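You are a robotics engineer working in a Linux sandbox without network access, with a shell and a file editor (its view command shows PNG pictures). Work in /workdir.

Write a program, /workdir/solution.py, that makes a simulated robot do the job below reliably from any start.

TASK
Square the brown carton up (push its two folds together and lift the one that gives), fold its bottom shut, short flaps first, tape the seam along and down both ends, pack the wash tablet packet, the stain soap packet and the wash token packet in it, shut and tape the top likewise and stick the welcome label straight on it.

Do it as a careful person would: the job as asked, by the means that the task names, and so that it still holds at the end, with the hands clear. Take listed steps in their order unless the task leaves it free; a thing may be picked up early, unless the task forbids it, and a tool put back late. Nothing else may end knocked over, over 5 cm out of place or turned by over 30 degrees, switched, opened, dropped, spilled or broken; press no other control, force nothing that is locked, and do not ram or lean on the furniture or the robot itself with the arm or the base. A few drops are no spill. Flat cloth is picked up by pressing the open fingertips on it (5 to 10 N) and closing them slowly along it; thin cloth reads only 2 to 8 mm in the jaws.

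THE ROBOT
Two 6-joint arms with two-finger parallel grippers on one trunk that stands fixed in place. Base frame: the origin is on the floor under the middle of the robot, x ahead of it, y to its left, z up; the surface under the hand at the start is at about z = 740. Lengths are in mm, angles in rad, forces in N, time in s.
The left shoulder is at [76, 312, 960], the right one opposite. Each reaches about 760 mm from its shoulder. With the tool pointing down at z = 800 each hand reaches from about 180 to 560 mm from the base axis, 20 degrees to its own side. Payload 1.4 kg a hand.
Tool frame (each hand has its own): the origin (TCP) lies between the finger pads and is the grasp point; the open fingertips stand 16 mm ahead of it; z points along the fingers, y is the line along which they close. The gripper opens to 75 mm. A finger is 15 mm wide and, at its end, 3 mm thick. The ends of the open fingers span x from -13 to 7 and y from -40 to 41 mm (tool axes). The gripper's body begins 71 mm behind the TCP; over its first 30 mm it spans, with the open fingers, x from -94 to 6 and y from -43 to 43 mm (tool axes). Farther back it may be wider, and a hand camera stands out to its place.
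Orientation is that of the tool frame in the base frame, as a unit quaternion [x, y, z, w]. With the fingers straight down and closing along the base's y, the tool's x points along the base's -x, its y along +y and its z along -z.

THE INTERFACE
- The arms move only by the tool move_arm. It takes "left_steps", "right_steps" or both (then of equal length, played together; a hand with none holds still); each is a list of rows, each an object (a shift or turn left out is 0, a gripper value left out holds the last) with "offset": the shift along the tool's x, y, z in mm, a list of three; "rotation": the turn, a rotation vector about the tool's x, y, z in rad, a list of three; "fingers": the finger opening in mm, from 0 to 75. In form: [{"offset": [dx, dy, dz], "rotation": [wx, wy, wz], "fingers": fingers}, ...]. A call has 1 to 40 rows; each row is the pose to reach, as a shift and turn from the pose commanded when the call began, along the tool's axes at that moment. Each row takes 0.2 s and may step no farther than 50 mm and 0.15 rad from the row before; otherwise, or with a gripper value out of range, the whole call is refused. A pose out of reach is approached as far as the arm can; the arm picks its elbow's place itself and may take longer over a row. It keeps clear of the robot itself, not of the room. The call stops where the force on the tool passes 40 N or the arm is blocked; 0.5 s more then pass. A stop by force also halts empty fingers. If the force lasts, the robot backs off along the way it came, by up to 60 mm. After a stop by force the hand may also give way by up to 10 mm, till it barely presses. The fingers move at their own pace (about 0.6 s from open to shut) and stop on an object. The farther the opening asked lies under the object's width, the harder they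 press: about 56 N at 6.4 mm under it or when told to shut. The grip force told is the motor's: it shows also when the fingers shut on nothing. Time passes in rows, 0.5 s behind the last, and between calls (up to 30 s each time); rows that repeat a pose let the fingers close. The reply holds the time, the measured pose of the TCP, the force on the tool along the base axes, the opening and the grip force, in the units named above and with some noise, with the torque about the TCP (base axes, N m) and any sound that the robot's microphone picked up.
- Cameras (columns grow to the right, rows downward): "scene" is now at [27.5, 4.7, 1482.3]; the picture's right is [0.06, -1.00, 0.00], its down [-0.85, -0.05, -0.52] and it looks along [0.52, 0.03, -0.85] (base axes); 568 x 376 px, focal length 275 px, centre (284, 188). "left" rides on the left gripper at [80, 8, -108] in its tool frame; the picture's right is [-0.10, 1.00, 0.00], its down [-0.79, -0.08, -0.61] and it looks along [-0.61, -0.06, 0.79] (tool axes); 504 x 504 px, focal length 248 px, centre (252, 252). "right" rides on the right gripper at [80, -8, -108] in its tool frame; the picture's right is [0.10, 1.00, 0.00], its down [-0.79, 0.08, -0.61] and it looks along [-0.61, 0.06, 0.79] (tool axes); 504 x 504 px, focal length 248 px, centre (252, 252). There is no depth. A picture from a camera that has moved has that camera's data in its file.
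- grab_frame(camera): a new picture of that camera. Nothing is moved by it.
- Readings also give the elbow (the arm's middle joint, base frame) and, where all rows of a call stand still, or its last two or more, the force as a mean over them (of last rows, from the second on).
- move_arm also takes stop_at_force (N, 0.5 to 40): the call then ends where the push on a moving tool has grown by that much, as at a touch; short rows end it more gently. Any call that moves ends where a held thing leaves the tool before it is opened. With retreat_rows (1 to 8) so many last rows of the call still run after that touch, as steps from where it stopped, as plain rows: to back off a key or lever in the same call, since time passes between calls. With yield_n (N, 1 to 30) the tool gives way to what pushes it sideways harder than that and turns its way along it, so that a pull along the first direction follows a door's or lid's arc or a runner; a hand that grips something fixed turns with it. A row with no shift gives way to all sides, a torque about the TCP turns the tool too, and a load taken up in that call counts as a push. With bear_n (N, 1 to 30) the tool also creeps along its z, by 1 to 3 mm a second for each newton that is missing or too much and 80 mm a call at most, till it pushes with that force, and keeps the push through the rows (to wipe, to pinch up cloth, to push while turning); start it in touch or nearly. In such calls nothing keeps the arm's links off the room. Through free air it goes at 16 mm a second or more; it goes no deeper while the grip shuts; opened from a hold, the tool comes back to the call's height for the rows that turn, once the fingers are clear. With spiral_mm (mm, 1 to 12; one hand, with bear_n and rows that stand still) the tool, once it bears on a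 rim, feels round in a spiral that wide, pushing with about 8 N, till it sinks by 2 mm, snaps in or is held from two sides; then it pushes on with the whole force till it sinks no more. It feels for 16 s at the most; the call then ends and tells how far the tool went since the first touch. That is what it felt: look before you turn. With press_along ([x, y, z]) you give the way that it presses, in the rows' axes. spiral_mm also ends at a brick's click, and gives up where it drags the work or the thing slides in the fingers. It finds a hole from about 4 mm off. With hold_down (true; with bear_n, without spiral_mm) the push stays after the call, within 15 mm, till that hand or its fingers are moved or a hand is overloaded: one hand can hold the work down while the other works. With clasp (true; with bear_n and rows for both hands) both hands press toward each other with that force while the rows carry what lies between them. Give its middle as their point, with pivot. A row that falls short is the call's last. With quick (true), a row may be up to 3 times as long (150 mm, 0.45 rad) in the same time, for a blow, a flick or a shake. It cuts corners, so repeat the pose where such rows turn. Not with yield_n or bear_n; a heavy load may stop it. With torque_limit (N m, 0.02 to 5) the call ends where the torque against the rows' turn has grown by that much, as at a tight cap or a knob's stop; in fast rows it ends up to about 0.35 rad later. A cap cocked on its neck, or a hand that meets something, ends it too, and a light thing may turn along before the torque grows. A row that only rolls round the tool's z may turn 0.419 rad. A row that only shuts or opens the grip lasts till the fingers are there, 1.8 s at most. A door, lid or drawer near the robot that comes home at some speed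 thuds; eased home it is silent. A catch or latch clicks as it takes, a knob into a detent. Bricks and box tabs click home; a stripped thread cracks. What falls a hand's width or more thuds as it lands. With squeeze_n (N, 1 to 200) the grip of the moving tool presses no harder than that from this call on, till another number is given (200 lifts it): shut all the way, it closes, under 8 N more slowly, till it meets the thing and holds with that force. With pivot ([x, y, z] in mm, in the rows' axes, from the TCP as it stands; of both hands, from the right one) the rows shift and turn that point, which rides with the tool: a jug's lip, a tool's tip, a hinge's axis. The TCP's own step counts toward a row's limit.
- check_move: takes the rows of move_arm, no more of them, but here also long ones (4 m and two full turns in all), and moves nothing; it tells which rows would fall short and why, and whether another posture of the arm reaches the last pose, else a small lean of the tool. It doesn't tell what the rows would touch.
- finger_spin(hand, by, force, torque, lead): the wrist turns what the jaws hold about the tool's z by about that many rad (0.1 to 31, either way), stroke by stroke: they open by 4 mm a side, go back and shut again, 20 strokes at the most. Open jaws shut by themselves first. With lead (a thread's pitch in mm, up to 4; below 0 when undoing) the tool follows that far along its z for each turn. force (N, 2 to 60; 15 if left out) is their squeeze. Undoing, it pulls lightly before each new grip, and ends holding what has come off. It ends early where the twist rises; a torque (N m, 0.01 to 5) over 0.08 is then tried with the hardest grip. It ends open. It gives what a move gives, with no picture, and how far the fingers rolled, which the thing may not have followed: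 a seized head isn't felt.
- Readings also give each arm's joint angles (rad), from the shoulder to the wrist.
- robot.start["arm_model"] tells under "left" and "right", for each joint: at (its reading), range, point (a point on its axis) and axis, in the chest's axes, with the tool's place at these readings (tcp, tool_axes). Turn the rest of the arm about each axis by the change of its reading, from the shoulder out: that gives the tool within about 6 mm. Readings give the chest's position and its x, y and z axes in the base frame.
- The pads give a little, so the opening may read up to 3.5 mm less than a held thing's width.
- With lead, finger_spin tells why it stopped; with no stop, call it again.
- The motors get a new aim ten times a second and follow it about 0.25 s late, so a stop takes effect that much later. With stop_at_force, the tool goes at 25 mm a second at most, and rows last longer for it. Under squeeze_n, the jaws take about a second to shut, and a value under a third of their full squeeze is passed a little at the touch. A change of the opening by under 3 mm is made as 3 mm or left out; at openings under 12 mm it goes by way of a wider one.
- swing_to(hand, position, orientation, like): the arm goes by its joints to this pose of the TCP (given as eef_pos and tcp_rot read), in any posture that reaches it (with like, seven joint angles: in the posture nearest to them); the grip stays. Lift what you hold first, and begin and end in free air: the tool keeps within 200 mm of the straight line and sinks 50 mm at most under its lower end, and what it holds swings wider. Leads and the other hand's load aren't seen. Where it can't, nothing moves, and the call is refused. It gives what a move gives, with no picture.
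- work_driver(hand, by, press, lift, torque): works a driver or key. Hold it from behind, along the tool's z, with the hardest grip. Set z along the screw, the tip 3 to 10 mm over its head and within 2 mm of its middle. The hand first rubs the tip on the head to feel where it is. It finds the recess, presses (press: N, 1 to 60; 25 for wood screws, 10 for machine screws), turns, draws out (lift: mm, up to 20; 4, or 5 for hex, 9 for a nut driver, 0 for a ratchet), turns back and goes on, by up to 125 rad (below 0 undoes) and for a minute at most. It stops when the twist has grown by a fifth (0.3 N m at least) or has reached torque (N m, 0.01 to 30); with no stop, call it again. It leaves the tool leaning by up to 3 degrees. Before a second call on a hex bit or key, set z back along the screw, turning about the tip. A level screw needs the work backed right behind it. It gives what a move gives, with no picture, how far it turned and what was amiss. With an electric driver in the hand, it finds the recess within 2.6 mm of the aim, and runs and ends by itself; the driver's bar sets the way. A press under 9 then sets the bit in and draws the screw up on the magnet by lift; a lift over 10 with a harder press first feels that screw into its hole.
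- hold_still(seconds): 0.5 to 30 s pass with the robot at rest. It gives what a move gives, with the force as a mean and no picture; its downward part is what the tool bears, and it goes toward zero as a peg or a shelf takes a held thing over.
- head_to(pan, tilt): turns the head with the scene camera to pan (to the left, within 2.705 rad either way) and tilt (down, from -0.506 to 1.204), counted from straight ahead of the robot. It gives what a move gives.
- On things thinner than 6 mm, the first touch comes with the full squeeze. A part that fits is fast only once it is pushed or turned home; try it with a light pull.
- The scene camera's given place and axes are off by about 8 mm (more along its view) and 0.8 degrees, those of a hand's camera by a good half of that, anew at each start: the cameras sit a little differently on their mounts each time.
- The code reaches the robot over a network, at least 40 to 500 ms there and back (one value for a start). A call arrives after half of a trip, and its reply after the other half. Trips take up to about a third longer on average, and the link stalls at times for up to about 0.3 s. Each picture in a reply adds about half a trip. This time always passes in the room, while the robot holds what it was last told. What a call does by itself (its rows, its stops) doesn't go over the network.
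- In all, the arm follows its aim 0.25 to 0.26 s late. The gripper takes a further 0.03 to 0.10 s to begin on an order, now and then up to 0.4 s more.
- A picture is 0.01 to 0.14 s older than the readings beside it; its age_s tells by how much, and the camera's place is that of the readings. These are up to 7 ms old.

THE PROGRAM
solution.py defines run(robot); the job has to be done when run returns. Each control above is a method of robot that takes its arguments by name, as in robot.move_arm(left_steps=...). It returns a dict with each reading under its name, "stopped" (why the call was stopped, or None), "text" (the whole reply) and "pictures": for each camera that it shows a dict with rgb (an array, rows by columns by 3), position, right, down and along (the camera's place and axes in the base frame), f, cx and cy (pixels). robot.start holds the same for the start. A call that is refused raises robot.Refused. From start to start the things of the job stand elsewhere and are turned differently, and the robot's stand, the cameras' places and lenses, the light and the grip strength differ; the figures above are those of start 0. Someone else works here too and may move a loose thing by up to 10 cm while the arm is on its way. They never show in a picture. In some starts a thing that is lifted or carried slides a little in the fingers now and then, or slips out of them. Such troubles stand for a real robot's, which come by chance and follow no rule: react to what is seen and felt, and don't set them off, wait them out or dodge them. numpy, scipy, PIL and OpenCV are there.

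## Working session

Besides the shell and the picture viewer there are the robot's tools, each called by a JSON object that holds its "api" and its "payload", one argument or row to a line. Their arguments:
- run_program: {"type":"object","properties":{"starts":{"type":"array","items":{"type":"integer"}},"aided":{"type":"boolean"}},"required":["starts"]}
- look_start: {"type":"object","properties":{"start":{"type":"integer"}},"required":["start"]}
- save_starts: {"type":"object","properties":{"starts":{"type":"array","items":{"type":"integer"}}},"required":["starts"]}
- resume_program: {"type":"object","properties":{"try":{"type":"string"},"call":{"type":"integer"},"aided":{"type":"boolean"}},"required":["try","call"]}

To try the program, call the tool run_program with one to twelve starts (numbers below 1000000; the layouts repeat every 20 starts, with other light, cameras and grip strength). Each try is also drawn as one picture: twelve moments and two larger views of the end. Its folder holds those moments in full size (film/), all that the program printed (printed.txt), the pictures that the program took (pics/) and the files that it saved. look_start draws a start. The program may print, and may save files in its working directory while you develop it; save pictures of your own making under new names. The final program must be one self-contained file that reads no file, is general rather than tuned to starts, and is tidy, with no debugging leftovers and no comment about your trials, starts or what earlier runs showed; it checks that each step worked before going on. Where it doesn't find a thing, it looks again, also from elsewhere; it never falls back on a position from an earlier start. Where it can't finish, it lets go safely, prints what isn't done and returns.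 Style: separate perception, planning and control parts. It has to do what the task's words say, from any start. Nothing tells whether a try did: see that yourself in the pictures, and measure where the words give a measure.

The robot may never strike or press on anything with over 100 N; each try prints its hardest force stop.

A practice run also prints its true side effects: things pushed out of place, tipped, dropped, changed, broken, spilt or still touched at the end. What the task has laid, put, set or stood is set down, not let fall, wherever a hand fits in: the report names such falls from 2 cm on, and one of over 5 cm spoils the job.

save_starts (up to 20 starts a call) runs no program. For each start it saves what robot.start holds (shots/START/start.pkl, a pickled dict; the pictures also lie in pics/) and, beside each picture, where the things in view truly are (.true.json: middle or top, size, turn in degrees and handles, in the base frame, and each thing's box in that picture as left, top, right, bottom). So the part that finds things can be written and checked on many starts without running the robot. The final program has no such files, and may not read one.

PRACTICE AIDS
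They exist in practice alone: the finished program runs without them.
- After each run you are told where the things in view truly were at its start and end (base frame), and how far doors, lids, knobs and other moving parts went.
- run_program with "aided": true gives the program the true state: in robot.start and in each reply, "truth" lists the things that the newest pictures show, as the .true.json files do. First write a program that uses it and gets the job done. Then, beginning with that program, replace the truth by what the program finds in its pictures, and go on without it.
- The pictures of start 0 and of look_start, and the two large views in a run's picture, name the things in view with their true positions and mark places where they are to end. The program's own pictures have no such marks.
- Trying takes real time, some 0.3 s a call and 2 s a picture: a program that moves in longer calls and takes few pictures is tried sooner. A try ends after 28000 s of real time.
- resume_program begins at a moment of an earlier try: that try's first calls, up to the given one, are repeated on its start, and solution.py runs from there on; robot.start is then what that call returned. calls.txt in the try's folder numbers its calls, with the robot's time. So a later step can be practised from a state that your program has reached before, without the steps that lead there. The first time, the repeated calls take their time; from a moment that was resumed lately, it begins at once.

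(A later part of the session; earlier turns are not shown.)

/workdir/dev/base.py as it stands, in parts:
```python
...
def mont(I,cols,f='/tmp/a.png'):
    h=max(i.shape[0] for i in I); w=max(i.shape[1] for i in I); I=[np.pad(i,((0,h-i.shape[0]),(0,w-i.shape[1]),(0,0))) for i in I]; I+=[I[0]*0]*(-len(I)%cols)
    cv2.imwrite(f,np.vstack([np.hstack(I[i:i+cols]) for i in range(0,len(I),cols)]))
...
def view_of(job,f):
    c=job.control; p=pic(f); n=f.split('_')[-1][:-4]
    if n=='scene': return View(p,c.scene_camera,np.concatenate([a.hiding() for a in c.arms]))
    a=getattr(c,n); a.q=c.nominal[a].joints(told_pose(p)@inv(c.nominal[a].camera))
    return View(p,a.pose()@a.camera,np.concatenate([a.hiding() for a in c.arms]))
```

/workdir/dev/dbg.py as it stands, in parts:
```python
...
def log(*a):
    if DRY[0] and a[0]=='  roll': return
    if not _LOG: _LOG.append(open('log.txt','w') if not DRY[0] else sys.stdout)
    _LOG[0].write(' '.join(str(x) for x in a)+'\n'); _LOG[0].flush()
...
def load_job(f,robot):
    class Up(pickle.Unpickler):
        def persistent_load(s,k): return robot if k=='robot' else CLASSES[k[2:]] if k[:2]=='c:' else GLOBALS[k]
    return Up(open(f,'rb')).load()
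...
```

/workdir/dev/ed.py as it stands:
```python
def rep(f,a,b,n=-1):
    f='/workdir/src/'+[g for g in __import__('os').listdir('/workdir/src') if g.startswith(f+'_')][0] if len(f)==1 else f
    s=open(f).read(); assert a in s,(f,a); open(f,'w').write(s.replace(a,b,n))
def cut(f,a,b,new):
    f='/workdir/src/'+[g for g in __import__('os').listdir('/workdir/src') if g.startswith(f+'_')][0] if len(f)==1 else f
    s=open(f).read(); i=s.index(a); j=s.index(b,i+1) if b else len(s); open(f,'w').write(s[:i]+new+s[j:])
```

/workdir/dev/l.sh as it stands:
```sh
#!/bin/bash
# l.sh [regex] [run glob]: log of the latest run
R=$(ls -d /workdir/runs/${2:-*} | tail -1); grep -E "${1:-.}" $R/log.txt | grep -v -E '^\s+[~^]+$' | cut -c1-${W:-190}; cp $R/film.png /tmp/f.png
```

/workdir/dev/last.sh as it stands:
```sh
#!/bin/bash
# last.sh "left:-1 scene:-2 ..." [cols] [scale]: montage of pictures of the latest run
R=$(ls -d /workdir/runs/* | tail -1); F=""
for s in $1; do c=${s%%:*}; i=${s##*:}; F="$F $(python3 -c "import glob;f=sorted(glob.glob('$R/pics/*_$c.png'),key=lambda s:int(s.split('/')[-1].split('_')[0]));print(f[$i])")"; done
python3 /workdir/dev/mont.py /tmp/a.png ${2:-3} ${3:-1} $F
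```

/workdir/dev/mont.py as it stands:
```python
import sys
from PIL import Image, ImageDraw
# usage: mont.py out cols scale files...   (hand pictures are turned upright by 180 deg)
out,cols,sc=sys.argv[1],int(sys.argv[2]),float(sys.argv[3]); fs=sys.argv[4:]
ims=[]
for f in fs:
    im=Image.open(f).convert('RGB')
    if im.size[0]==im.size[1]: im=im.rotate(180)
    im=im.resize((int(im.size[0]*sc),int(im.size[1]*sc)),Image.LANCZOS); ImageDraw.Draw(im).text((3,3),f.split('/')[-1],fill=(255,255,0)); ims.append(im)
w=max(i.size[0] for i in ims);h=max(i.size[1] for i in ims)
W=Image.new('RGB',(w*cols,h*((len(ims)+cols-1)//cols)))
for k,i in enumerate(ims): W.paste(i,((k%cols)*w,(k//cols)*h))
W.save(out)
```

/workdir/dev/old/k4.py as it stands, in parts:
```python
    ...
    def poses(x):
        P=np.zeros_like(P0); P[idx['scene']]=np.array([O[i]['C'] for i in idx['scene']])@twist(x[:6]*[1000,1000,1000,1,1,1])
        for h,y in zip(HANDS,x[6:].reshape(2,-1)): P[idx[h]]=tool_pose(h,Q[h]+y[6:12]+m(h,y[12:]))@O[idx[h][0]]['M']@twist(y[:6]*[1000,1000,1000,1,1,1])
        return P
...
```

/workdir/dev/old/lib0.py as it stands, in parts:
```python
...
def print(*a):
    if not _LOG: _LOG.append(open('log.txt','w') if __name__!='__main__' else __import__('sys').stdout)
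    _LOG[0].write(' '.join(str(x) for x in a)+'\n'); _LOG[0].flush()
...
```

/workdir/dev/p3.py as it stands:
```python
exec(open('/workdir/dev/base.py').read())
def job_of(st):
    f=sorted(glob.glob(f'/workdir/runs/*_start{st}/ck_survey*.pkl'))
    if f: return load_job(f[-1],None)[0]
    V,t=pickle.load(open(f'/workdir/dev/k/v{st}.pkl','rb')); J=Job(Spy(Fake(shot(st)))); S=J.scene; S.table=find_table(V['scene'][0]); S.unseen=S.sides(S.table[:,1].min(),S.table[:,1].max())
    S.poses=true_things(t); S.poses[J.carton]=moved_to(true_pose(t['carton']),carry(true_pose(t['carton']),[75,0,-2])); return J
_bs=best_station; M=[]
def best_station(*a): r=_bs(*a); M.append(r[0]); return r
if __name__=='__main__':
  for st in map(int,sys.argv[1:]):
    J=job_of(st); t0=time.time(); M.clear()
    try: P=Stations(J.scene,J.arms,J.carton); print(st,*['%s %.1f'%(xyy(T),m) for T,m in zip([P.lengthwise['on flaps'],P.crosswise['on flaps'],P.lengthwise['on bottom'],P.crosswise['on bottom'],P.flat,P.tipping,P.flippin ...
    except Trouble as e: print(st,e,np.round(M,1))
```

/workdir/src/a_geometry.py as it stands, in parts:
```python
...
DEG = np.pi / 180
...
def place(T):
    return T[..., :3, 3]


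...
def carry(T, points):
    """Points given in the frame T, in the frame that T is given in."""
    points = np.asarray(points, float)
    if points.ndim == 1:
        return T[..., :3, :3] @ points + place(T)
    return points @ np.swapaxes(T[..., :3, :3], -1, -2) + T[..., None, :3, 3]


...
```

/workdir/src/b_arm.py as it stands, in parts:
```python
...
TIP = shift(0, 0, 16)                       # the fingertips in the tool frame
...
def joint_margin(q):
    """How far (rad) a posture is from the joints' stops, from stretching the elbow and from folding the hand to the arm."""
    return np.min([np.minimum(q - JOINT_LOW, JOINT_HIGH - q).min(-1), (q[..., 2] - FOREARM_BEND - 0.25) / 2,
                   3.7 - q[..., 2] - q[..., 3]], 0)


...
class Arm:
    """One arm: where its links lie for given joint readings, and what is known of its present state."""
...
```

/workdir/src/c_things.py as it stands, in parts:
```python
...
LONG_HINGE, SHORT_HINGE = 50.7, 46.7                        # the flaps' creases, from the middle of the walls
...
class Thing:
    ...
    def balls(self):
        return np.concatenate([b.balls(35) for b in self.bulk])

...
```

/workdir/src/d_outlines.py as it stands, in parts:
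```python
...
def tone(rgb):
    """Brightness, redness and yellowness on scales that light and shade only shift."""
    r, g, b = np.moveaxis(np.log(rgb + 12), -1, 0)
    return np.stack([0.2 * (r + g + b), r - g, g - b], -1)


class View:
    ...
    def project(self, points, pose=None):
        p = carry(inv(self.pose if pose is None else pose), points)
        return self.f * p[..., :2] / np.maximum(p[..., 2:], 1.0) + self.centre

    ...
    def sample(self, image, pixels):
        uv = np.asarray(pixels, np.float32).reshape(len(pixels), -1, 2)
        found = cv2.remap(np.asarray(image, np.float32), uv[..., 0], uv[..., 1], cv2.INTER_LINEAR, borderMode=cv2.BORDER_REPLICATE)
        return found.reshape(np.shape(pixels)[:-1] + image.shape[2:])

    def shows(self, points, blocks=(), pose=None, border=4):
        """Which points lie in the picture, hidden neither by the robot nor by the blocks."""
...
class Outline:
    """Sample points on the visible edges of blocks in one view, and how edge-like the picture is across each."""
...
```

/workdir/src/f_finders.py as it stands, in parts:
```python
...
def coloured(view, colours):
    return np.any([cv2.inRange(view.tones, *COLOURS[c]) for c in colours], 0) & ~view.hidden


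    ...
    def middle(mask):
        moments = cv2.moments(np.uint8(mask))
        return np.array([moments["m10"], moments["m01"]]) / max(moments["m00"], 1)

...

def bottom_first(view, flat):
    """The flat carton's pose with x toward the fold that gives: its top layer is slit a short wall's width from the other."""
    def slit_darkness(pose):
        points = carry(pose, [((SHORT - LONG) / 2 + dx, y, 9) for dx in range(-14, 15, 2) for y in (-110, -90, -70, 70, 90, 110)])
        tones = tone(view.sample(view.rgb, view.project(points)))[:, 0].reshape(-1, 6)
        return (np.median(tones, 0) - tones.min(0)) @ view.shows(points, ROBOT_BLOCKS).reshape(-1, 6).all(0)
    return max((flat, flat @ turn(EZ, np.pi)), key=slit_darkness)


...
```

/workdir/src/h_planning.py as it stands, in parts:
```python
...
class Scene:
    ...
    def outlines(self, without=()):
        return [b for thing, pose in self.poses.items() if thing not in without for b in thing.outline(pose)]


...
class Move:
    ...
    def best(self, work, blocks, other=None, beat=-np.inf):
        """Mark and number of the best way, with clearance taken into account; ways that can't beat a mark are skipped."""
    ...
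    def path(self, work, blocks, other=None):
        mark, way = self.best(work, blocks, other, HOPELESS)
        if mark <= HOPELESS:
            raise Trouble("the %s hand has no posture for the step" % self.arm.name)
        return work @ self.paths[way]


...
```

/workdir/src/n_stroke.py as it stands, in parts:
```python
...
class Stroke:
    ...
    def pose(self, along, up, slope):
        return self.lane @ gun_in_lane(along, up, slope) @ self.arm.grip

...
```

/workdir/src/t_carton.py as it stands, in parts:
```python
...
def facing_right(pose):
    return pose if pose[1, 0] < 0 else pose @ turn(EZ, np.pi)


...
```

{"api": "resume_program", "payload": {
  "try": "087_start12",
  "call": 660,
  "aided": true
}}

```text
start 12: the program ran to its end; ended at 1244 s after 69 calls; force stops 0; side effects: none; picture: runs/089_start12/film.png
truly, at the start (base frame, mm): brown carton middle [425.0, 180.0, 742.0], turned -101.0 degrees; wash tablet packet middle [461.0, 400.0, 758.0], turned -92.0 degrees; brown carton inside top [381.0, 189.0, 818.0], turned -101.0 degrees; stain soap packet middle [345.0, 424.0, 755.0], turned 143.0 degrees; wash token packet middle [207.0, 299.0, 755.0], turned 116.0 degrees; welcome label middle [547.0, -224.0, 815.0], turned -82.0 degrees; brown carton back bottom flap middle [308.0, 50.0, 751.0], turned to 0.0 degrees (shut 90.0, open 0.0); brown carton left bottom flap middle [348.0, 231.0, 748.0], turned to 0.0 degrees (shut 90.0, open 0.0); brown carton back wall middle [395.0, 33.0, 751.0], turned to 178.0 degrees (shut 90.0, open 0.0); brown carton front bottom flap middle [338.0, 197.0, 742.0], turned to 0.0 degrees (shut 90.0, open 0.0); brown carton left wall middle [432.0, 214.0, 748.0],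 turned to 2.0 degrees (shut 90.0, open 0.0); brown carton back top flap middle [482.0, 15.0, 751.0], turned to 0.0 degrees (shut 90.0, open 0.0); brown carton left top flap middle [515.0, 197.0, 748.0], turned to 0.0 degrees (shut 90.0, open 0.0); brown carton front top flap middle [512.0, 162.0, 742.0], turned to 0.0 degrees (shut 90.0, open 0.0); leaflet middle [676.0, 176.0, 873.0], turned -105.0 degrees
truly, at the end (base frame, mm): welcome label middle [363.0, -22.0, 845.0], turned 11.0 degrees; red tape gun middle [435.0, -409.0, 769.0], turned 53.0 degrees; brown carton right top flap middle [402.0, -87.0, 839.0], turned to 90.0 degrees (shut 90.0, open 0.0); label feeder middle [573.0, -220.0, 777.0], turned -81.0 degrees
truly, parts that move: brown carton back bottom flap turns from 90 (shut) to 0 (open) degrees: 0 at the start, 0 to 90 on the way, 90 at the end; brown carton left bottom flap turns from 90 (shut) to 0 (open) degrees: 0 at the start, 0 to 0 on the way, 0 at the end; brown carton back wall turns from 90 (shut) to 0 (open) degrees: 178 at the start, 91.8 to 178 on the way, 91.8 at the end; brown carton front bottom flap turns from 90 (shut) to 0 (open) degrees: 0 at the start, 0 to 0 on the way, 0 at the end; brown carton left wall turns from 90 (shut) to 0 (open) degrees: 2 at the start, 2 to 88.2 on the way, 88.2 at the end; brown carton back top flap turns from 90 (shut) to 0 (open) degrees: 0 at the start, 0 to 90.3 on the way, 90.3 at the end; brown carton left top flap turns from 90 (shut) to 0 (open) degrees: 0 at the start, 0 to 90 on the way, 90 at the end; brown carton front top flap turns from 90 (shut) to 0 (open) degrees: 0 at the start, 0 to 90.3 on the way, 90.2 at the end
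```

```bash
cd /workdir/dev; W=150 ./l.sh | grep -v box | sed "s/'size': \[76.0, 114.0, 0.0\], //" | head -70; ./last.sh "right:-6 right:-5 right:-4 right:-3 right:-2 left:-4 left:-3 left:-1" 4 0.8
```

```text
time 1128.2 [(0, 1128.2, np.float64(0.5)), (67, 1153.7, np.float64(75.7)), (102, 1144.0, np.float64(136.0))]
RESUMED /workdir/runs/087_start12/ck_pres_660.pkl
STEP pe
   #661 t1132 r [ 468 -228  837] lag [-2  3 -3] F [2 1 0] w 33.9 m0.53
SEE #663 label 1.94 [ 543 -222  -81] err [-4.4  1.6  0.7]
   #664 t1133 r [ 467 -232  837] lag [-1  2 -3] F [ 0  1 -2] w 33.9 m0.53
sighted True [ 546.6 -222.9  812.3] -81.26608227593599
   #666 t1134 r [ 471 -237  841] lag [-2  1  0] F [-2  0 -1] w 33.9 m0.53
   #667 t1135 r [ 473 -235  838] lag [-1  0  0] F [-2  0 -1] w 33.9 m0.54
   #668 t1136 r [ 473 -235  837] lag [ 0 -1  0] F [-1  0  0] w 33.9 m0.54
   #669 t1137 r [ 503 -230  809] lag [-3 -1  0] F [0 0 1] w 33.9 m0.56
sighted True [ 547.2 -220.8  811.5] -81.08344383842251
   #671 t1138 r [ 507 -230  807] lag [-3 -2  0] F [-2  0  1] w 33.9 m0.56
   #672 t1139 r [ 508 -227  808] lag [-2 -2  0] F [-1  0 -2] w 33.9 m0.55
   L {'centre': [547.0, -224.0, 815.0], 'yaw': -82.0, 'tilt': 0, 'foot_top_z': [814.0, 816.0]}
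   #675 t1141 r [ 513 -228  815] lag [ 3 -2  7] F [-3  0  0] w 5.4 m0.55
   HALT stopped in row 1 (right hand): the held thing left the tool; the commanded pose is now the measured one
   #676 t1141 r [ 512 -227  814] lag [ 3 -1  7] F [-3 -2  3] w 5.4 m0.55
   L {'centre': [554.0, -222.0, 821.0], 'yaw': -81.0, 'tilt': 0, 'foot_top_z': [815.0, 827.0]}
   #679 t1143 r [ 517 -226  824] lag [ 8 -1 16] F [-2 -2  2] w 0.3 m0.55
   L {'centre': [557.0, -222.0, 827.0], 'yaw': -81.0, 'tilt': 0, 'foot_top_z': [815.0, 838.0]}
   #682 t1148 r [ 487 -229  944] lag [ 0  1 -4] F [ 1  0 -1] w 0.3 m0.55
   L {'centre': [511.0, -225.0, 913.0], 'yaw': -81.0, 'tilt': 51, 'foot_top_z': [871.0, 956.0]}
CK pe 685
   cpu 0
STEP la
   #686 t1152 r [356 -38 945] lag [ 1 -2 -2] F [-5 -1  0] w 0.3 m0.53
SEE #688 carton 1.76 [384 -14 103] [88 94 92 92 89] err [-1.9  0.6  0.4] z792 W88 BB=90 BT=90 FT=90 LT=90 RT=90
spot [352 -21  13] 845.4000000000001
   #689 t1154 r [354 -31 946] lag [ 0 -2 -3] F [ 2 -1  0] w 0.3 m0.53
   L {'centre': [357.0, 0.0, 919.0], 'yaw': 12.0, 'tilt': 46, 'foot_top_z': [880.0, 958.0]}
   #693 t1156 r [356 -31 925] lag [ 2 -1  2] F [-2  0  0] w 0.3 m0.53
   L {'centre': [359.0, 1.0, 898.0], 'yaw': 12.0, 'tilt': 46, 'foot_top_z': [858.0, 938.0]}
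   #697 t1161 r [364 -62 854] lag [1 2 4] F [-1  0  0] w 0.3 m0.53
   L {'centre': [362.0, -18.0, 856.0], 'yaw': 12.0, 'tilt': 1, 'foot_top_z': [845.0, 867.0]}
   #701 t1164 l [344  15 887] lag [ 0  2 -4] F [-2  3 -1] w 0.0 m0.43
   #702 t1170 l [352 -27 841] lag [ 1 -7 17] F [1 0 7] w 0.0 m0.43
   L {'centre': [361.0, -19.0, 856.0], 'yaw': 11.0, 'tilt': 1, 'foot_top_z': [845.0, 867.0]}
   #706 t1171 r [362 -62 855] lag [-1  2 -1] F [ 2  0 -1] w 11.4 m0.52
   #707 t1175 r [ 371 -103  902] lag [-1  2 -3] F [1 0 0] w 11.4 m0.39
   L {'centre': [362.0, -22.0, 846.0], 'yaw': 11.0, 'tilt': 0, 'foot_top_z': [845.0, 848.0]}
   #711 t1177 l [351 -26 878] lag [-2  1 -9] F [0 0 0] w 0.0 m0.32
   #712 t1180 r [ 376 -425 1096] lag [-2  2 -1] F [-1  2 -3] w 11.4 m0.50
CK la 713
   cpu 1
STEP sm
   #714 t1187 l [343  28 885] lag [ 2  2 -5] F [-2  1 -1] w 0.0 m0.52
   L {'centre': [362.0, -22.0, 845.0], 'yaw': 11.0, 'tilt': 0, 'foot_top_z': [845.0, 846.0]}
   #722 t1237 l [387 -62 880] lag [ -2   1 -11] F [-1  1 -1] w 0.0 m0.33
   L {'centre': [363.0, -22.0, 845.0], 'yaw': 11.0, 'tilt': 0, 'foot_top_z': [844.0, 845.0]}
   #725 t1242 l [ 404  417 1104] lag [ 3 -4 -1] F [3 2 3] w 0.0 m0.52
   L {'centre': [363.0, -22.0, 845.0], 'yaw': 11.0, 'tilt': 0, 'foot_top_z': [844.0, 845.0]}
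CK sm 729
   cpu 0
```

View /tmp/a.png

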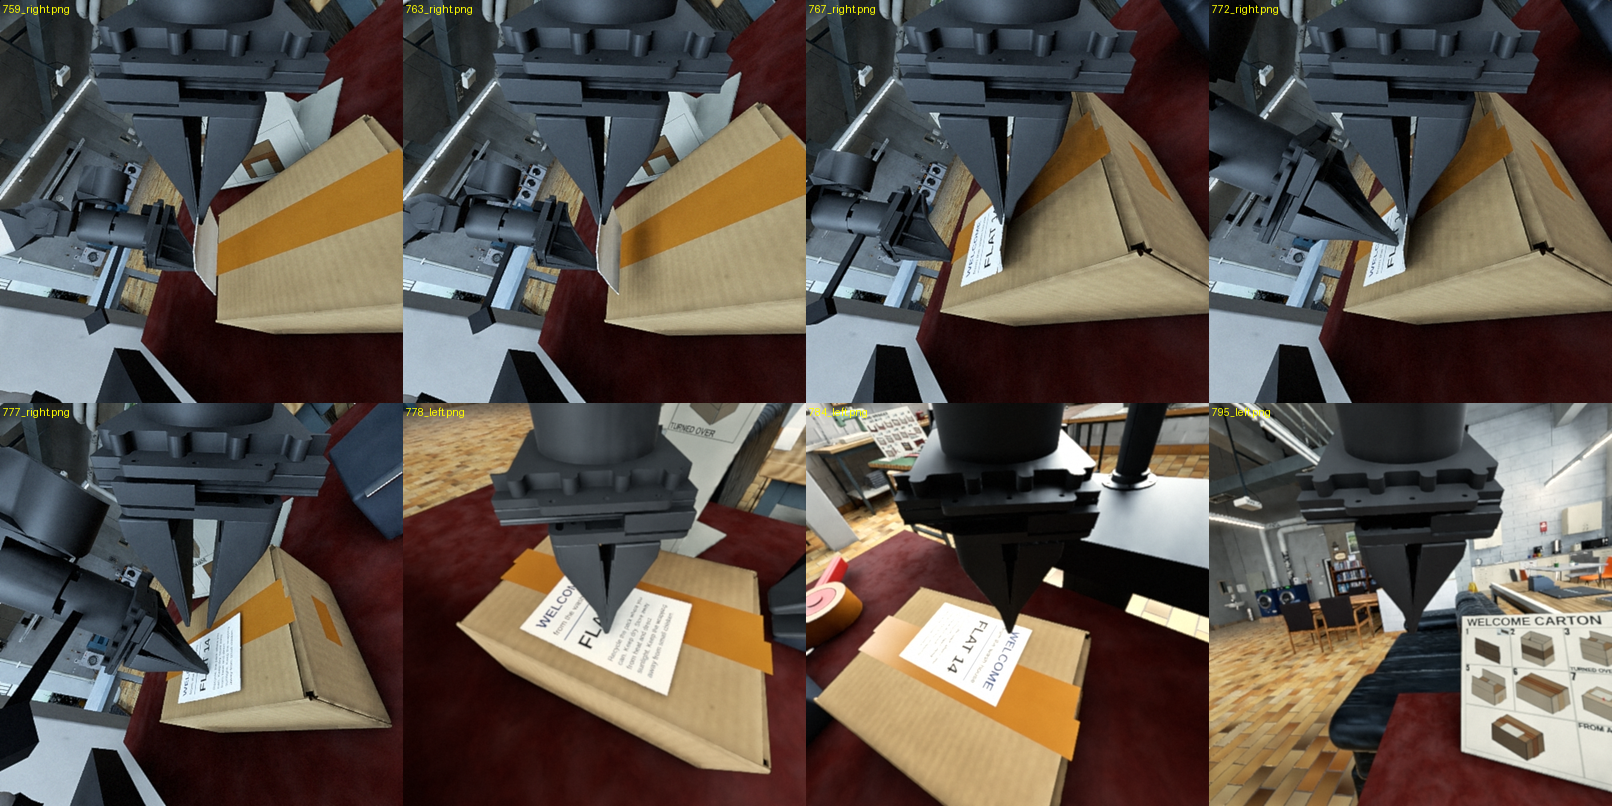

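```bash
cd /workdir/dev; cat p4.py; cat lay.py | head -30; ls ../shots | tr '\n' ' '; ls k | tr '\n' ' '; for r in 070 072 081 085; do d=$(ls -d ../runs/$r* | head -1); echo $d $(stat -c '%y' $d/solution.py | cut -c12-19) $(stat -c '%y' $d/film.png | cut -c12-19) $(tail -1 $d/calls.txt) $(ls $d/pics/*.png | wc -l); done; ls -d ../runs/*_start* | sed 's/.*runs.//' | cut -c1-3 | uniq -c | awk '$1>1' | tr '\n' ' '
```

```text
exec(open('/workdir/dev/p3.py').read().split("if __name__")[0])
_take=Worker.take
def _t(s,arm,thing,pose):
    w=thing.width; thing.width=0
    try: _take(s,arm,thing,pose)
    finally: thing.width=w; s.control.robot._r.w[arm.name]=w
Worker.take=_t; Arm.sag=lambda s,q:0; Contact.command=lambda s,g,f=None:g; Contact.learn=lambda s,g=0:0; Control.trace=lambda s,p,h=None:s.follow(p)
roller_aside=lambda v,l,r:r[1]
def dry_job(st):
    f='/workdir/dev/k/plan%d.pkl'%st
    if os.path.exists(f): J=load_job(f,None)[0]
    else:
        J=job_of(st); J.plan(); J.control.robot=None; J.control.reply={k:v for k,v in J.control.reply.items() if k not in('pictures','arm_model')}; Pk(open(f,'wb')).dump((J,0,{}))
    for k in('gun_home','gun_rest'): vars(J).setdefault(k,None)
    C=J.control; s=shot(st); R=Spy(Fake(s)); C.robot=R
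    for a in J.arms: R._r.P[a.name]=C.nominal[a].pose(C.told[a])
    J.eyes.update=lambda *a:True; C.view=lambda a=None:None
    Arm.pressing=lambda s,T,f,at=None:T
    return J
if __name__=='__main__':
  for st in map(int,sys.argv[2:]):
    J=dry_job(st); print('\n==',st,end=' '); J.eyes.stand_back(rest_pose,OPEN)
    for name in sys.argv[1].split():
        f,*a=name.split(':')[0].split(','); t0=time.time(); job=J
        try: getattr(J,f)(*map(eval,a))
        except Trouble as e: print('  FAIL',name,e); break
        if time.time()-t0>8: print('  ',name,'%.0fs'%(time.time()-t0))
        if name=='fetch_gun': print('   gun',xyy(J.gun_home),xyy(J.gun_rest))
        if name=='clear_packets': print('  ',*[xyy(J.scene.poses[p]) for p in PACKETS])
    print('   calls',CALLS[0]); CALLS[0]=0
import json,glob,pickle,numpy as np,cv2
def truth(i):
    T={}
    for f in glob.glob(f'/workdir/shots/{i}/pics/*.true.json'):
        for t in json.load(open(f))['things']: T[t['name']]=t
    return T
if __name__=='__main__':
  tiles=[]
  for i in range(20):
    s=pickle.load(open(f'/workdir/shots/{i}/start.pkl','rb')); P=s['pictures']['scene']
    k=4.; W,H=int(1500/k),int(900/k)
    Y,X=np.meshgrid(750-np.arange(W)*k,1000-np.arange(H)*k)
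    D=np.dstack([X,Y,X*0+742])-P['position']; z=D@P['along']
    u=(D@P['right'])/z*P['f']+P['cx']; v=(D@P['down'])/z*P['f']+P['cy']
    im=cv2.remap(np.ascontiguousarray(P['rgb'][...,::-1]),u.astype('f4'),v.astype('f4'),cv2.INTER_LINEAR)
    px=lambda p:(int((750-p[1])/k),int((1000-p[0])/k))
    for n,t in truth(i).items():
        if 'size' not in t or 'centre' not in t: continue
        a=np.radians(t['yaw']); ex=np.array([np.cos(a),np.sin(a)]); ey=np.array([-ex[1],ex[0]]); c=np.array(t['centre'][:2]); sx,sy=t['size'][:2]
        if n=='brown carton': c=c+75*ex; sx,sy=370,250
        cv2.polylines(im,[np.array([px(c+ex*sx/2*a+ey*sy/2*b) for a,b in[(1,1),(1,-1),(-1,-1),(-1,1)]])],True,(0,255,255),1)
    cv2.drawMarker(im,px([400,0]),(0,255,0),0,10); cv2.putText(im,str(i),(5,20),0,0.7,(255,0,255),2)
    tiles.append(im)
  cv2.imwrite('/tmp/a.png',np.vstack([np.hstack(tiles[r*4:r*4+4]) for r in range(5)]))
0 1 10 11 12 13 14 15 16 17 18 19 2 3 4 5 6 7 8 9 0.pkl 1.pkl 12.pkl 2.pkl 3.pkl 4.pkl 5.pkl 6.pkl 7.pkl 8.pkl 9.pkl plan0.pkl plan12.pkl plan3.pkl plan8.pkl v0.pkl v1.pkl v2.pkl v3.pkl v4.pkl v5.pkl v6.pkl v7.pkl v8.pkl v9.pkl ../runs/070_start12 22:06:01 00:00:00 383 670.0 s hold_still 15
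../runs/072_start12 22:16:45 00:00:00 638 1094.3 s hold_still 35
../runs/081_start12 23:08:13 00:00:00 384 666.8 s hold_still 105
../runs/085_start8 23:36:30 00:00:00 240 462.1 s hold_still 29
      3 054      10 055       2 056       2 081 
```

```bash
cd /workdir/dev; cat mk.sh; cat p3.py | head -30; head -30 ../src/a_geometry.py; grep -n "class Trouble" -A3 ../src/*.py; ls ../runs/070_start12/ck* ../runs/071_start12/ck* ../runs/081_start12/ck* ../runs/085_start8/ck* | sed 's/.*runs.//' | tr '\n' ' '
```

```text
#!/bin/bash
cat /workdir/src/[a-y]_*.py /workdir/dev/dbg.py /workdir/dev/$1 > /workdir/solution.py; cd /workdir; python3 -m py_compile solution.py
exec(open('/workdir/dev/base.py').read())
def job_of(st):
    f=sorted(glob.glob(f'/workdir/runs/*_start{st}/ck_survey*.pkl'))
    if f: return load_job(f[-1],None)[0]
    V,t=pickle.load(open(f'/workdir/dev/k/v{st}.pkl','rb')); J=Job(Spy(Fake(shot(st)))); S=J.scene; S.table=find_table(V['scene'][0]); S.unseen=S.sides(S.table[:,1].min(),S.table[:,1].max())
    S.poses=true_things(t); S.poses[J.carton]=moved_to(true_pose(t['carton']),carry(true_pose(t['carton']),[75,0,-2])); return J
_bs=best_station; M=[]
def best_station(*a): r=_bs(*a); M.append(r[0]); return r
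if __name__=='__main__':
  for st in map(int,sys.argv[1:]):
    J=job_of(st); t0=time.time(); M.clear()
    try: P=Stations(J.scene,J.arms,J.carton); print(st,*['%s %.1f'%(xyy(T),m) for T,m in zip([P.lengthwise['on flaps'],P.crosswise['on flaps'],P.lengthwise['on bottom'],P.crosswise['on bottom'],P.flat,P.tipping,P.flipping],M)],'%.0fs'%(time.time()-t0))
    except Trouble as e: print(st,e,np.round(M,1))
"""Make up a flat carton, pack three packets in it, tape it shut and label it.

The file has four parts: models (geometry, arms, things), perception, planning and control, and the job itself.
Lengths are in mm, forces in N; poses are 4 x 4 matrices in the base frame unless said otherwise.
"""
import copy
import functools
import itertools
import re

import cv2
import numpy as np
from scipy import ndimage, optimize
from scipy.spatial import ConvexHull
from scipy.spatial.transform import Rotation

# ======================================================================================================================
# Models: geometry
# ======================================================================================================================

EX, EY, EZ = np.eye(3)
DEG = np.pi / 180
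HERE = np.eye(4)


class Trouble(Exception):
    """A step could not be done."""


def unit(v):
../src/a_geometry.py:26:class Trouble(Exception):
../src/a_geometry.py-27-    """A step could not be done."""
../src/a_geometry.py-28-
../src/a_geometry.py-29-
070_start12/ck_turn_over_383.pkl 071_start12/ck_crosswise:2_398.pkl 071_start12/ck_pack,SOAP_441.pkl 071_start12/ck_pack,TABLETS_421.pkl 071_start12/ck_pack,TOKENS_461.pkl 081_start12/ck_clear_packets_104.pkl 081_start12/ck_crosswise_185.pkl 081_start12/ck_ends2:1_384.pkl 081_start12/ck_fetch_gun_300.pkl 081_start12/ck_fold_long_flap,job.left_248.pkl 081_start12/ck_fold_long_flap,job.right_276.pkl 081_start12/ck_fold_short_flaps_208.pkl 081_start12/ck_hold_flaps_down_311.pkl 081_start12/ck_lay_gun_down_375.pkl 081_start12/ck_lengthwise_222.pkl 081_start12/ck_plan_50.pkl 081_start12/ck_slide_flat_116.pkl 081_start12/ck_square_up_151.pkl 081_start12/ck_stand_up_169.pkl 081_start12/ck_survey_49.pkl 081_start12/ck_tape_363.pkl 085_start8/ck_crosswise_201.pkl 085_start8/ck_fold_short_flaps_240.pkl 085_start8/ck_square_up_166.pkl 085_start8/ck_stand_up_184.pkl 085_start8/ck_true_up_218.pkl 
```

```bash
cd /workdir/dev; cat >> base.py <<'E'
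def ck_views(f):
    """job and the last views (scene, hands) taken with the arms as they stand at a checkpoint"""
    job=load_job(f,None)[0]; d=os.path.dirname(f); n=int(f.rsplit('_',1)[1][:-4]); c=job.control
    F=sorted(glob.glob(d+'/pics/*.png'),key=lambda s:int(os.path.basename(s).split('_')[0]))
    calls=[int(l.split()[0]) for l in open(d+'/calls.txt') if 'grab_frame' in l]; calls=calls[-len(F):]
    F=[p for p,k in zip(F[-len(calls):],calls) if k<=n]; i=max(k for k,p in enumerate(F) if 'scene' in p)
    V=[view_of(job,p) for p in F[i:][::-1]][::-1]
    return job,V
E
python3 - <<'E'
from ed import *
rep('f','''def bottom_first(''','''def flap_fold(views, carton, pose, flap, behind=()):
    """The angle (rad) by which one of the standing carton's upper flaps is folded in, as the views show its free edge best."""
    def support(angle):
        blocks = carton.outline(pose, (angle - carton.shape[flap]) * np.eye(5)[flap])
        own, found = blocks.pop(3 * flap - 2), 0.0
        for view in views:
            outline = Outline(view, view.pose, [own], blocks + list(behind), 3)
            found += np.sum((outline.likely.max(1) - 0.25) * (outline.local[:, 2] > -0.4))
        return found

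    return max(np.arange(-12, 109, 4) * DEG, key=support)


def bottom_first(''')
E
cat > t9.py <<'E'
from base import *
for f in sorted(glob.glob('/workdir/runs/0[78][0-9]_start*/ck_*.pkl')):
    if not re.search('crosswise|fold_|lengthwise|stand_up|turn_over|true_up|pres',f): continue
    try: job,V=ck_views(f)
    except Exception as e: print(f,e); continue
    c=job.carton; P=job.scene.poses[c]; t=time.time()
    A=[round(flap_fold(V,c,P,k,job.scene.outlines([c]))/DEG) for k in(1,2,3,4)]
    n=f.rsplit('_',1)[1][:-4]; L=open(os.path.dirname(f)+'/log.txt').read().split('CK '+os.path.basename(f)[3:].rsplit('_',1)[0]+' ')[0]
    print(f[14:-4].replace('/ck_',' ').replace('fold_',''),len(V),A,(c.shape[1:]/DEG).round(),re.findall('SEE.* W[0-9]+(.*)',L)[-1:],'%.1f'%(time.time()-t))
E
python3 t9.py 2>&1 | cut -c1-170
```

```text
070_start12 turn_over_383 3 [-4, 0, -4, 0] [-2.  4.  1. -3.] [' BB=90'] 0.6
071_start12 crosswise:2_398 3 [-8, -4, 0, -4] [-4.  1.  4. -0.] [' LB=90 RB=90'] 0.6
072_start12 long_flap,job.left:2_524 3 [12, 104, 44, 4] [-2. 90. 48. 88.] [' BB=90 FB=90 FT=46 LT=90 RB=90 RT=88'] 0.5
072_start12 long_flap,job.right:2_552 3 [44, 44, 48, 24] [49. 90. 47. 88.] [' BT=46 FT=46 LT=90 RT=88'] 0.5
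072_start12 short_flaps:2_483 3 [-4, 4, 4, 12] [-4. 91.  3. 92.] [' LT=90 RB=90 RT=88'] 0.6
072_start12 lengthwise:2_498 3 [-4, 108, 0, 4] [-1. 90.  1. 87.] [' LT=90 RB=90 RT=88'] 0.5
081_start12 crosswise_185 3 [0, -4, -4, -4] [ 2. -1. -3. -2.] [' '] 0.5
081_start12 long_flap,job.left_248 3 [44, 24, 0, 16] [45. 93. -2. 94.] [' BB=46 FT=2 LB=91 RB=92'] 0.6
081_start12 long_flap,job.right_276 3 [48, 40, 44, 40] [46. 96. 49. 94.] [' BB=46 FB=48 FT=2 LB=91 RB=92'] 0.6
081_start12 short_flaps_208 3 [0, 12, -8, 0] [ 0. 88. -4. 88.] [' LB=91 RB=92'] 0.5
081_start12 lengthwise_222 3 [-4, 0, -4, 88] [-3. 91. -1. 93.] [' LB=91 RB=92'] 0.5
081_start12 stand_up_169 3 [-4, 0, -4, -4] [-0. -1.  0. -0.] [' '] 0.5
084_start8 stand_up_202 3 [0, -4, -8, 0] [ 2. -2. -5.  0.] [' '] 0.5
085_start8 crosswise_201 3 [0, -4, -4, -4] [ 5.  0. -7. -0.] [' '] 0.5
085_start8 short_flaps_240 3 [0, 92, -8, 4] [ 4. 93. -7. 91.] [' LB=90 RB=90'] 0.5
085_start8 stand_up_184 3 [4, 0, -8, 0] [ 6.  1. -9. -2.] [' '] 0.5
085_start8 true_up_218 3 [0, 0, -12, 0] [ 4.  0. -7. -1.] [' '] 0.5
087_start12 pres_660 3 [88, 0, 72, 64] [86. 92. 91. 88.] [' BB=90 BT=90 FT=90 LT=90 RB=90 RT=90'] 0.5
```

```bash
cd /workdir/dev; cat > t9.py <<'E'
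from base import *
def share(views,carton,pose,flap,angle,behind):
    blocks = carton.outline(pose, (angle - carton.shape[flap]) * np.eye(5)[flap]); own=blocks.pop(3*flap-2); e=[];c=[]
    pts=carry(own.pose,np.array([(x,0,z) for x in np.linspace(-.85,.85,9) for z in np.linspace(-.5,.8,5)])*own.half)
    for v in views:
        o=Outline(v,v.pose,[own],blocks+behind,2); e+=list(o.likely.max(1)[o.local[:,2]>-.4]>.2)
        s=v.shows(pts,blocks+behind); c+=list(v.sample(coloured(v,['card','tape']),v.project(pts))[s]>.5)
    return np.mean(e),np.mean(c)
for f in sorted(glob.glob('/workdir/runs/0[78][0-9]_start*/ck_*.pkl')):
    if not re.search('crosswise|fold_|lengthwise|stand_up|turn_over|true_up|pres',f): continue
    job,V=ck_views(f); c=job.carton; P=job.scene.poses[c]; B=job.scene.outlines([c])
    A=['%.2f/%.2f'%max(share(V,c,P,k,a*DEG,B) for a in range(-12,17,4)) for k in(1,2,3,4)]
    print(f[14:17],f.split('ck_')[1][:16].ljust(16),*A,(c.shape[1:]/DEG).round())
E
python3 t9.py 2>&1 | cut -c1-170
```

```text
070 turn_over_383.pk 0.97/0.80 0.97/0.91 0.86/0.89 1.00/1.00 [-2.  4.  1. -3.]
071 crosswise:2_398. 1.00/1.00 0.93/0.67 0.98/1.00 0.88/0.81 [-4.  1.  4. -0.]
072 fold_long_flap,j 0.64/0.84 0.28/0.57 0.22/0.53 0.62/0.03 [-2. 90. 48. 88.]
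072 fold_long_flap,j 0.44/0.79 0.42/0.72 0.30/0.26 0.44/0.00 [49. 90. 47. 88.]
072 fold_short_flaps 1.00/1.00 0.73/0.54 1.00/1.00 0.67/0.43 [-4. 91.  3. 92.]
072 lengthwise:2_498 0.79/1.00 0.47/1.00 0.84/0.84 0.68/0.16 [-1. 90.  1. 87.]
081 crosswise_185.pk 0.95/0.91 0.87/0.57 1.00/1.00 1.00/0.98 [ 2. -1. -3. -2.]
081 fold_long_flap,j 0.45/0.59 0.53/0.03 1.00/0.96 0.45/0.87 [45. 93. -2. 94.]
081 fold_long_flap,j 0.30/0.31 0.29/0.03 0.42/0.77 0.39/0.52 [46. 96. 49. 94.]
081 fold_short_flaps 1.00/0.89 0.55/0.89 1.00/1.00 0.71/0.04 [ 0. 88. -4. 88.]
081 lengthwise_222.p 0.84/1.00 0.57/0.12 0.94/0.98 0.44/1.00 [-3. 91. -1. 93.]
081 stand_up_169.pkl 1.00/1.00 1.00/0.47 1.00/1.00 1.00/0.93 [-0. -1.  0. -0.]
084 stand_up_202.pkl 0.93/1.00 0.78/0.71 1.00/1.00 0.98/0.91 [ 2. -2. -5.  0.]
085 crosswise_201.pk 0.95/0.99 0.64/0.69 1.00/1.00 0.97/1.00 [ 5.  0. -7. -0.]
085 fold_short_flaps 0.95/0.99 0.50/0.45 1.00/1.00 0.50/0.72 [ 4. 93. -7. 91.]
085 stand_up_184.pkl 0.93/0.98 0.97/0.63 1.00/1.00 0.63/0.90 [ 6.  1. -9. -2.]
085 true_up_218.pkl  0.89/0.97 0.69/0.81 1.00/1.00 0.94/1.00 [ 4.  0. -7. -1.]
087 pres_660.pkl     0.39/0.92 0.53/0.62 0.45/0.15 0.57/0.10 [86. 92. 91. 88.]
```

```bash
cd /workdir/dev; cat > t9.py <<'E'
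from base import *
I=[]
for f in ['072_start12/ck_fold_short_flaps:2_483','085_start8/ck_fold_short_flaps_240','085_start8/ck_true_up_218']:
    job,V=ck_views('/workdir/runs/'+f+'.pkl'); c=job.carton; P=job.scene.poses[c]
    for v in V:
        u=v.project(place(P@c.middle())+[0,0,40]).astype(int); im=np.pad(v.raw[...,::-1],((200,200),(200,200),(0,0))); h=75 if v is V[0] else 130
        I.append(cv2.resize(im[u[1]+200-h:u[1]+200+h,u[0]+200-h:u[0]+200+h],(330,330),interpolation=cv2.INTER_CUBIC))
mont(I,3)
E
python3 t9.py 2>&1 | cut -c1-170
```

```text
(no output)
```

View /tmp/a.png

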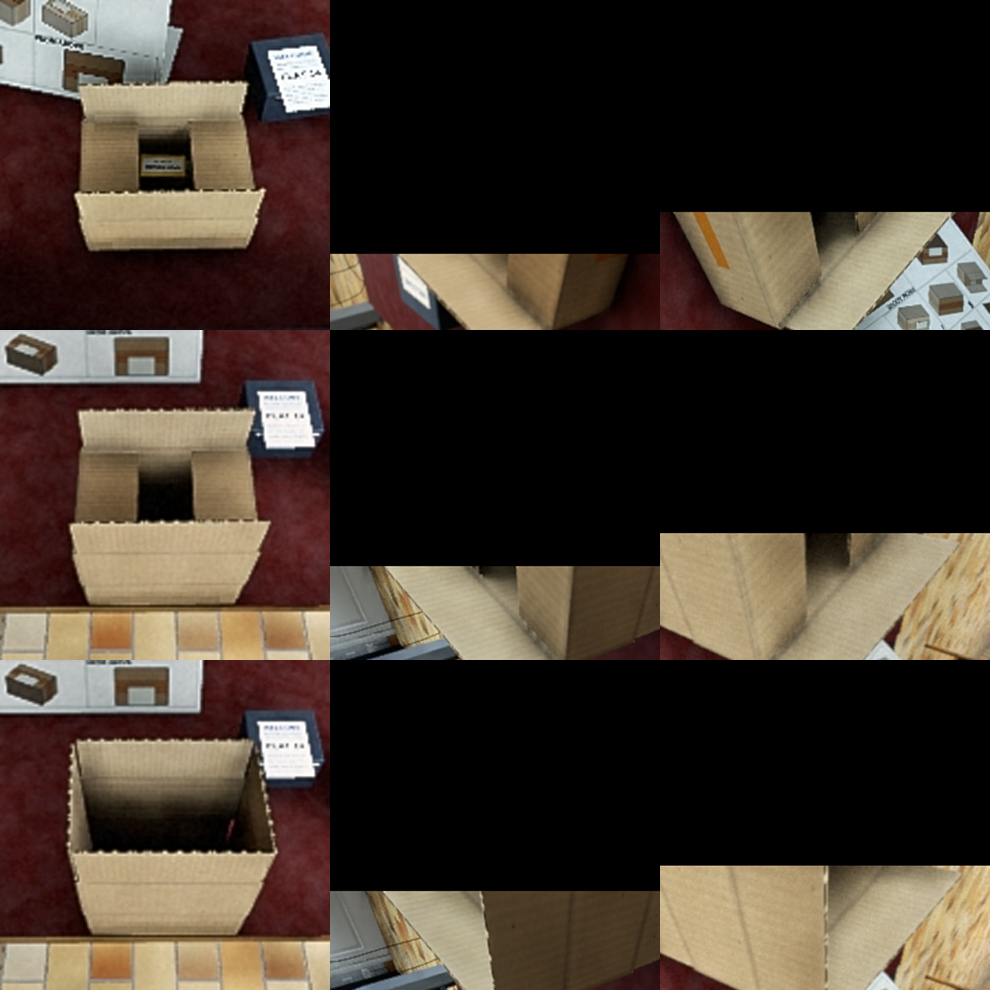

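```bash
cd /workdir/dev; cat > t9.py <<'E'
from base import *
def sf(view,pose):
    def b(xs):
        pts=carry(pose,[(x,y,SHORT_HINGE) for x in xs for y in(12,22,32,42)]); return np.median(tone(view.sample(view.rgb,view.project(pts)))[:,0])
    return [round(b(e*np.array([50,58,66]))-b(e*np.array([8,14,20])),2) for e in(1,-1)]
for f in sorted(glob.glob('/workdir/runs/0[5678][0-9]_start*/ck_*.pkl')):
    if not re.search('crosswise|fold_short|true_up',f): continue
    try: job,V=ck_views(f); c=job.carton; P=job.scene.poses[c]
    except Exception as e: continue
    print(f[14:17],f.split('ck_')[1][:18].ljust(18),sf(V[0],facing_right(P)@c.middle()))
job=load_job('/workdir/runs/085_start8/ck_true_up_218.pkl',None)[0]; a=Arm('left'); a.camera=job.control.nominal[job.left].camera
q=np.random.default_rng(0).uniform([-.9,-.5,1.2,-.5,.2,-1.5],[0,.4,2.3,1.4,1.8,1.5],(300000,6)); q=q[joint_margin(q)>.2]
C=a.pose(q)@a.camera; K=np.array([(x,y,z) for x in(290,480) for y in(-100,130) for z in(760,990)])
p=np.einsum('nji,nkj->nki',C[:,:3,:3],K-place(C)[:,None]); uv=248*p[...,:2]/p[...,2:]
ok=(p[...,2]>0).all(1)&(np.abs(uv[...,0])<235).all(1)&(uv[...,1]>-240).all(1)&(uv[...,1]<0).all(1); q=q[ok]; C=C[ok]; print(len(q))
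B=a.balls(q); q0=np.array([-0.5,-0.1,1.8,1.15,0.7,0.2]); print(place(a.pose(q0)@TIP),place(a.pose(q0)@a.camera),(a.balls(q0)[:,1]-a.balls(q0)[:,3]).min(),(a.balls(q0)[:,1]+a.balls(q0)[:,3]).max())
ok=((B[...,1]-B[...,3]).min(1)>230)&((B[...,1]+B[...,3]).max(1)<560)&((B[...,2]-B[...,3]).min(1)>930)&((B[...,0]+B[...,3]).max(1)<480); q=q[ok];C=C[ok]
for i in np.argsort(np.linalg.norm(q-q0,axis=1))[:6]: print(q[i].round(2).tolist(),place(a.pose(q[i])@TIP),place(C[i]))
E
python3 t9.py 2>&1 | cut -c1-170
```

```text
065 fold_short_flaps_1 [np.float32(1.18), np.float32(1.04)]
068 crosswise:2_453.pk [np.float32(-0.01), np.float32(0.0)]
071 crosswise:2_398.pk [np.float32(-0.17), np.float32(0.02)]
072 fold_short_flaps:2 [np.float32(0.93), np.float32(0.79)]
081 crosswise_185.pkl  [np.float32(0.06), np.float32(-0.03)]
081 fold_short_flaps_2 [np.float32(0.95), np.float32(0.97)]
085 crosswise_201.pkl  [np.float32(-0.1), np.float32(0.03)]
085 fold_short_flaps_2 [np.float32(0.72), np.float32(0.55)]
085 true_up_218.pkl    [np.float32(-0.02), np.float32(-0.13)]
56
[ 354.3  295.5 1061.3] [ 222.7  326.1 1119.3] 260.95276073178076 496.1548889043978
[-0.46, -0.22, 1.97, 1.32, 0.74, -1.12] [ 298.1  296.4 1007.6] [ 209.5  411.2 1032.1]
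[-0.37, -0.22, 2.0, 1.08, 0.72, -1.17] [ 343.1  291.4 1005.3] [ 264.9  414.9 1021. ]
[-0.74, -0.14, 1.93, 1.33, 0.71, -1.18] [ 299.8  368.2 1001.9] [ 185.7  458.7 1022.9]
[-0.8, -0.14, 1.98, 1.33, 0.69, -1.2] [290.3 370.9 993.1] [ 173.2  457.9 1011.7]
[-0.77, -0.19, 1.93, 1.23, 0.73, -1.28] [ 312.9  393.8 1009.9] [ 199.9  485.8 1030.3]
[-0.65, -0.27, 2.07, 1.27, 0.7, -1.29] [291.7 335.1 994.2] [ 192.   441.8 1011.6]
```

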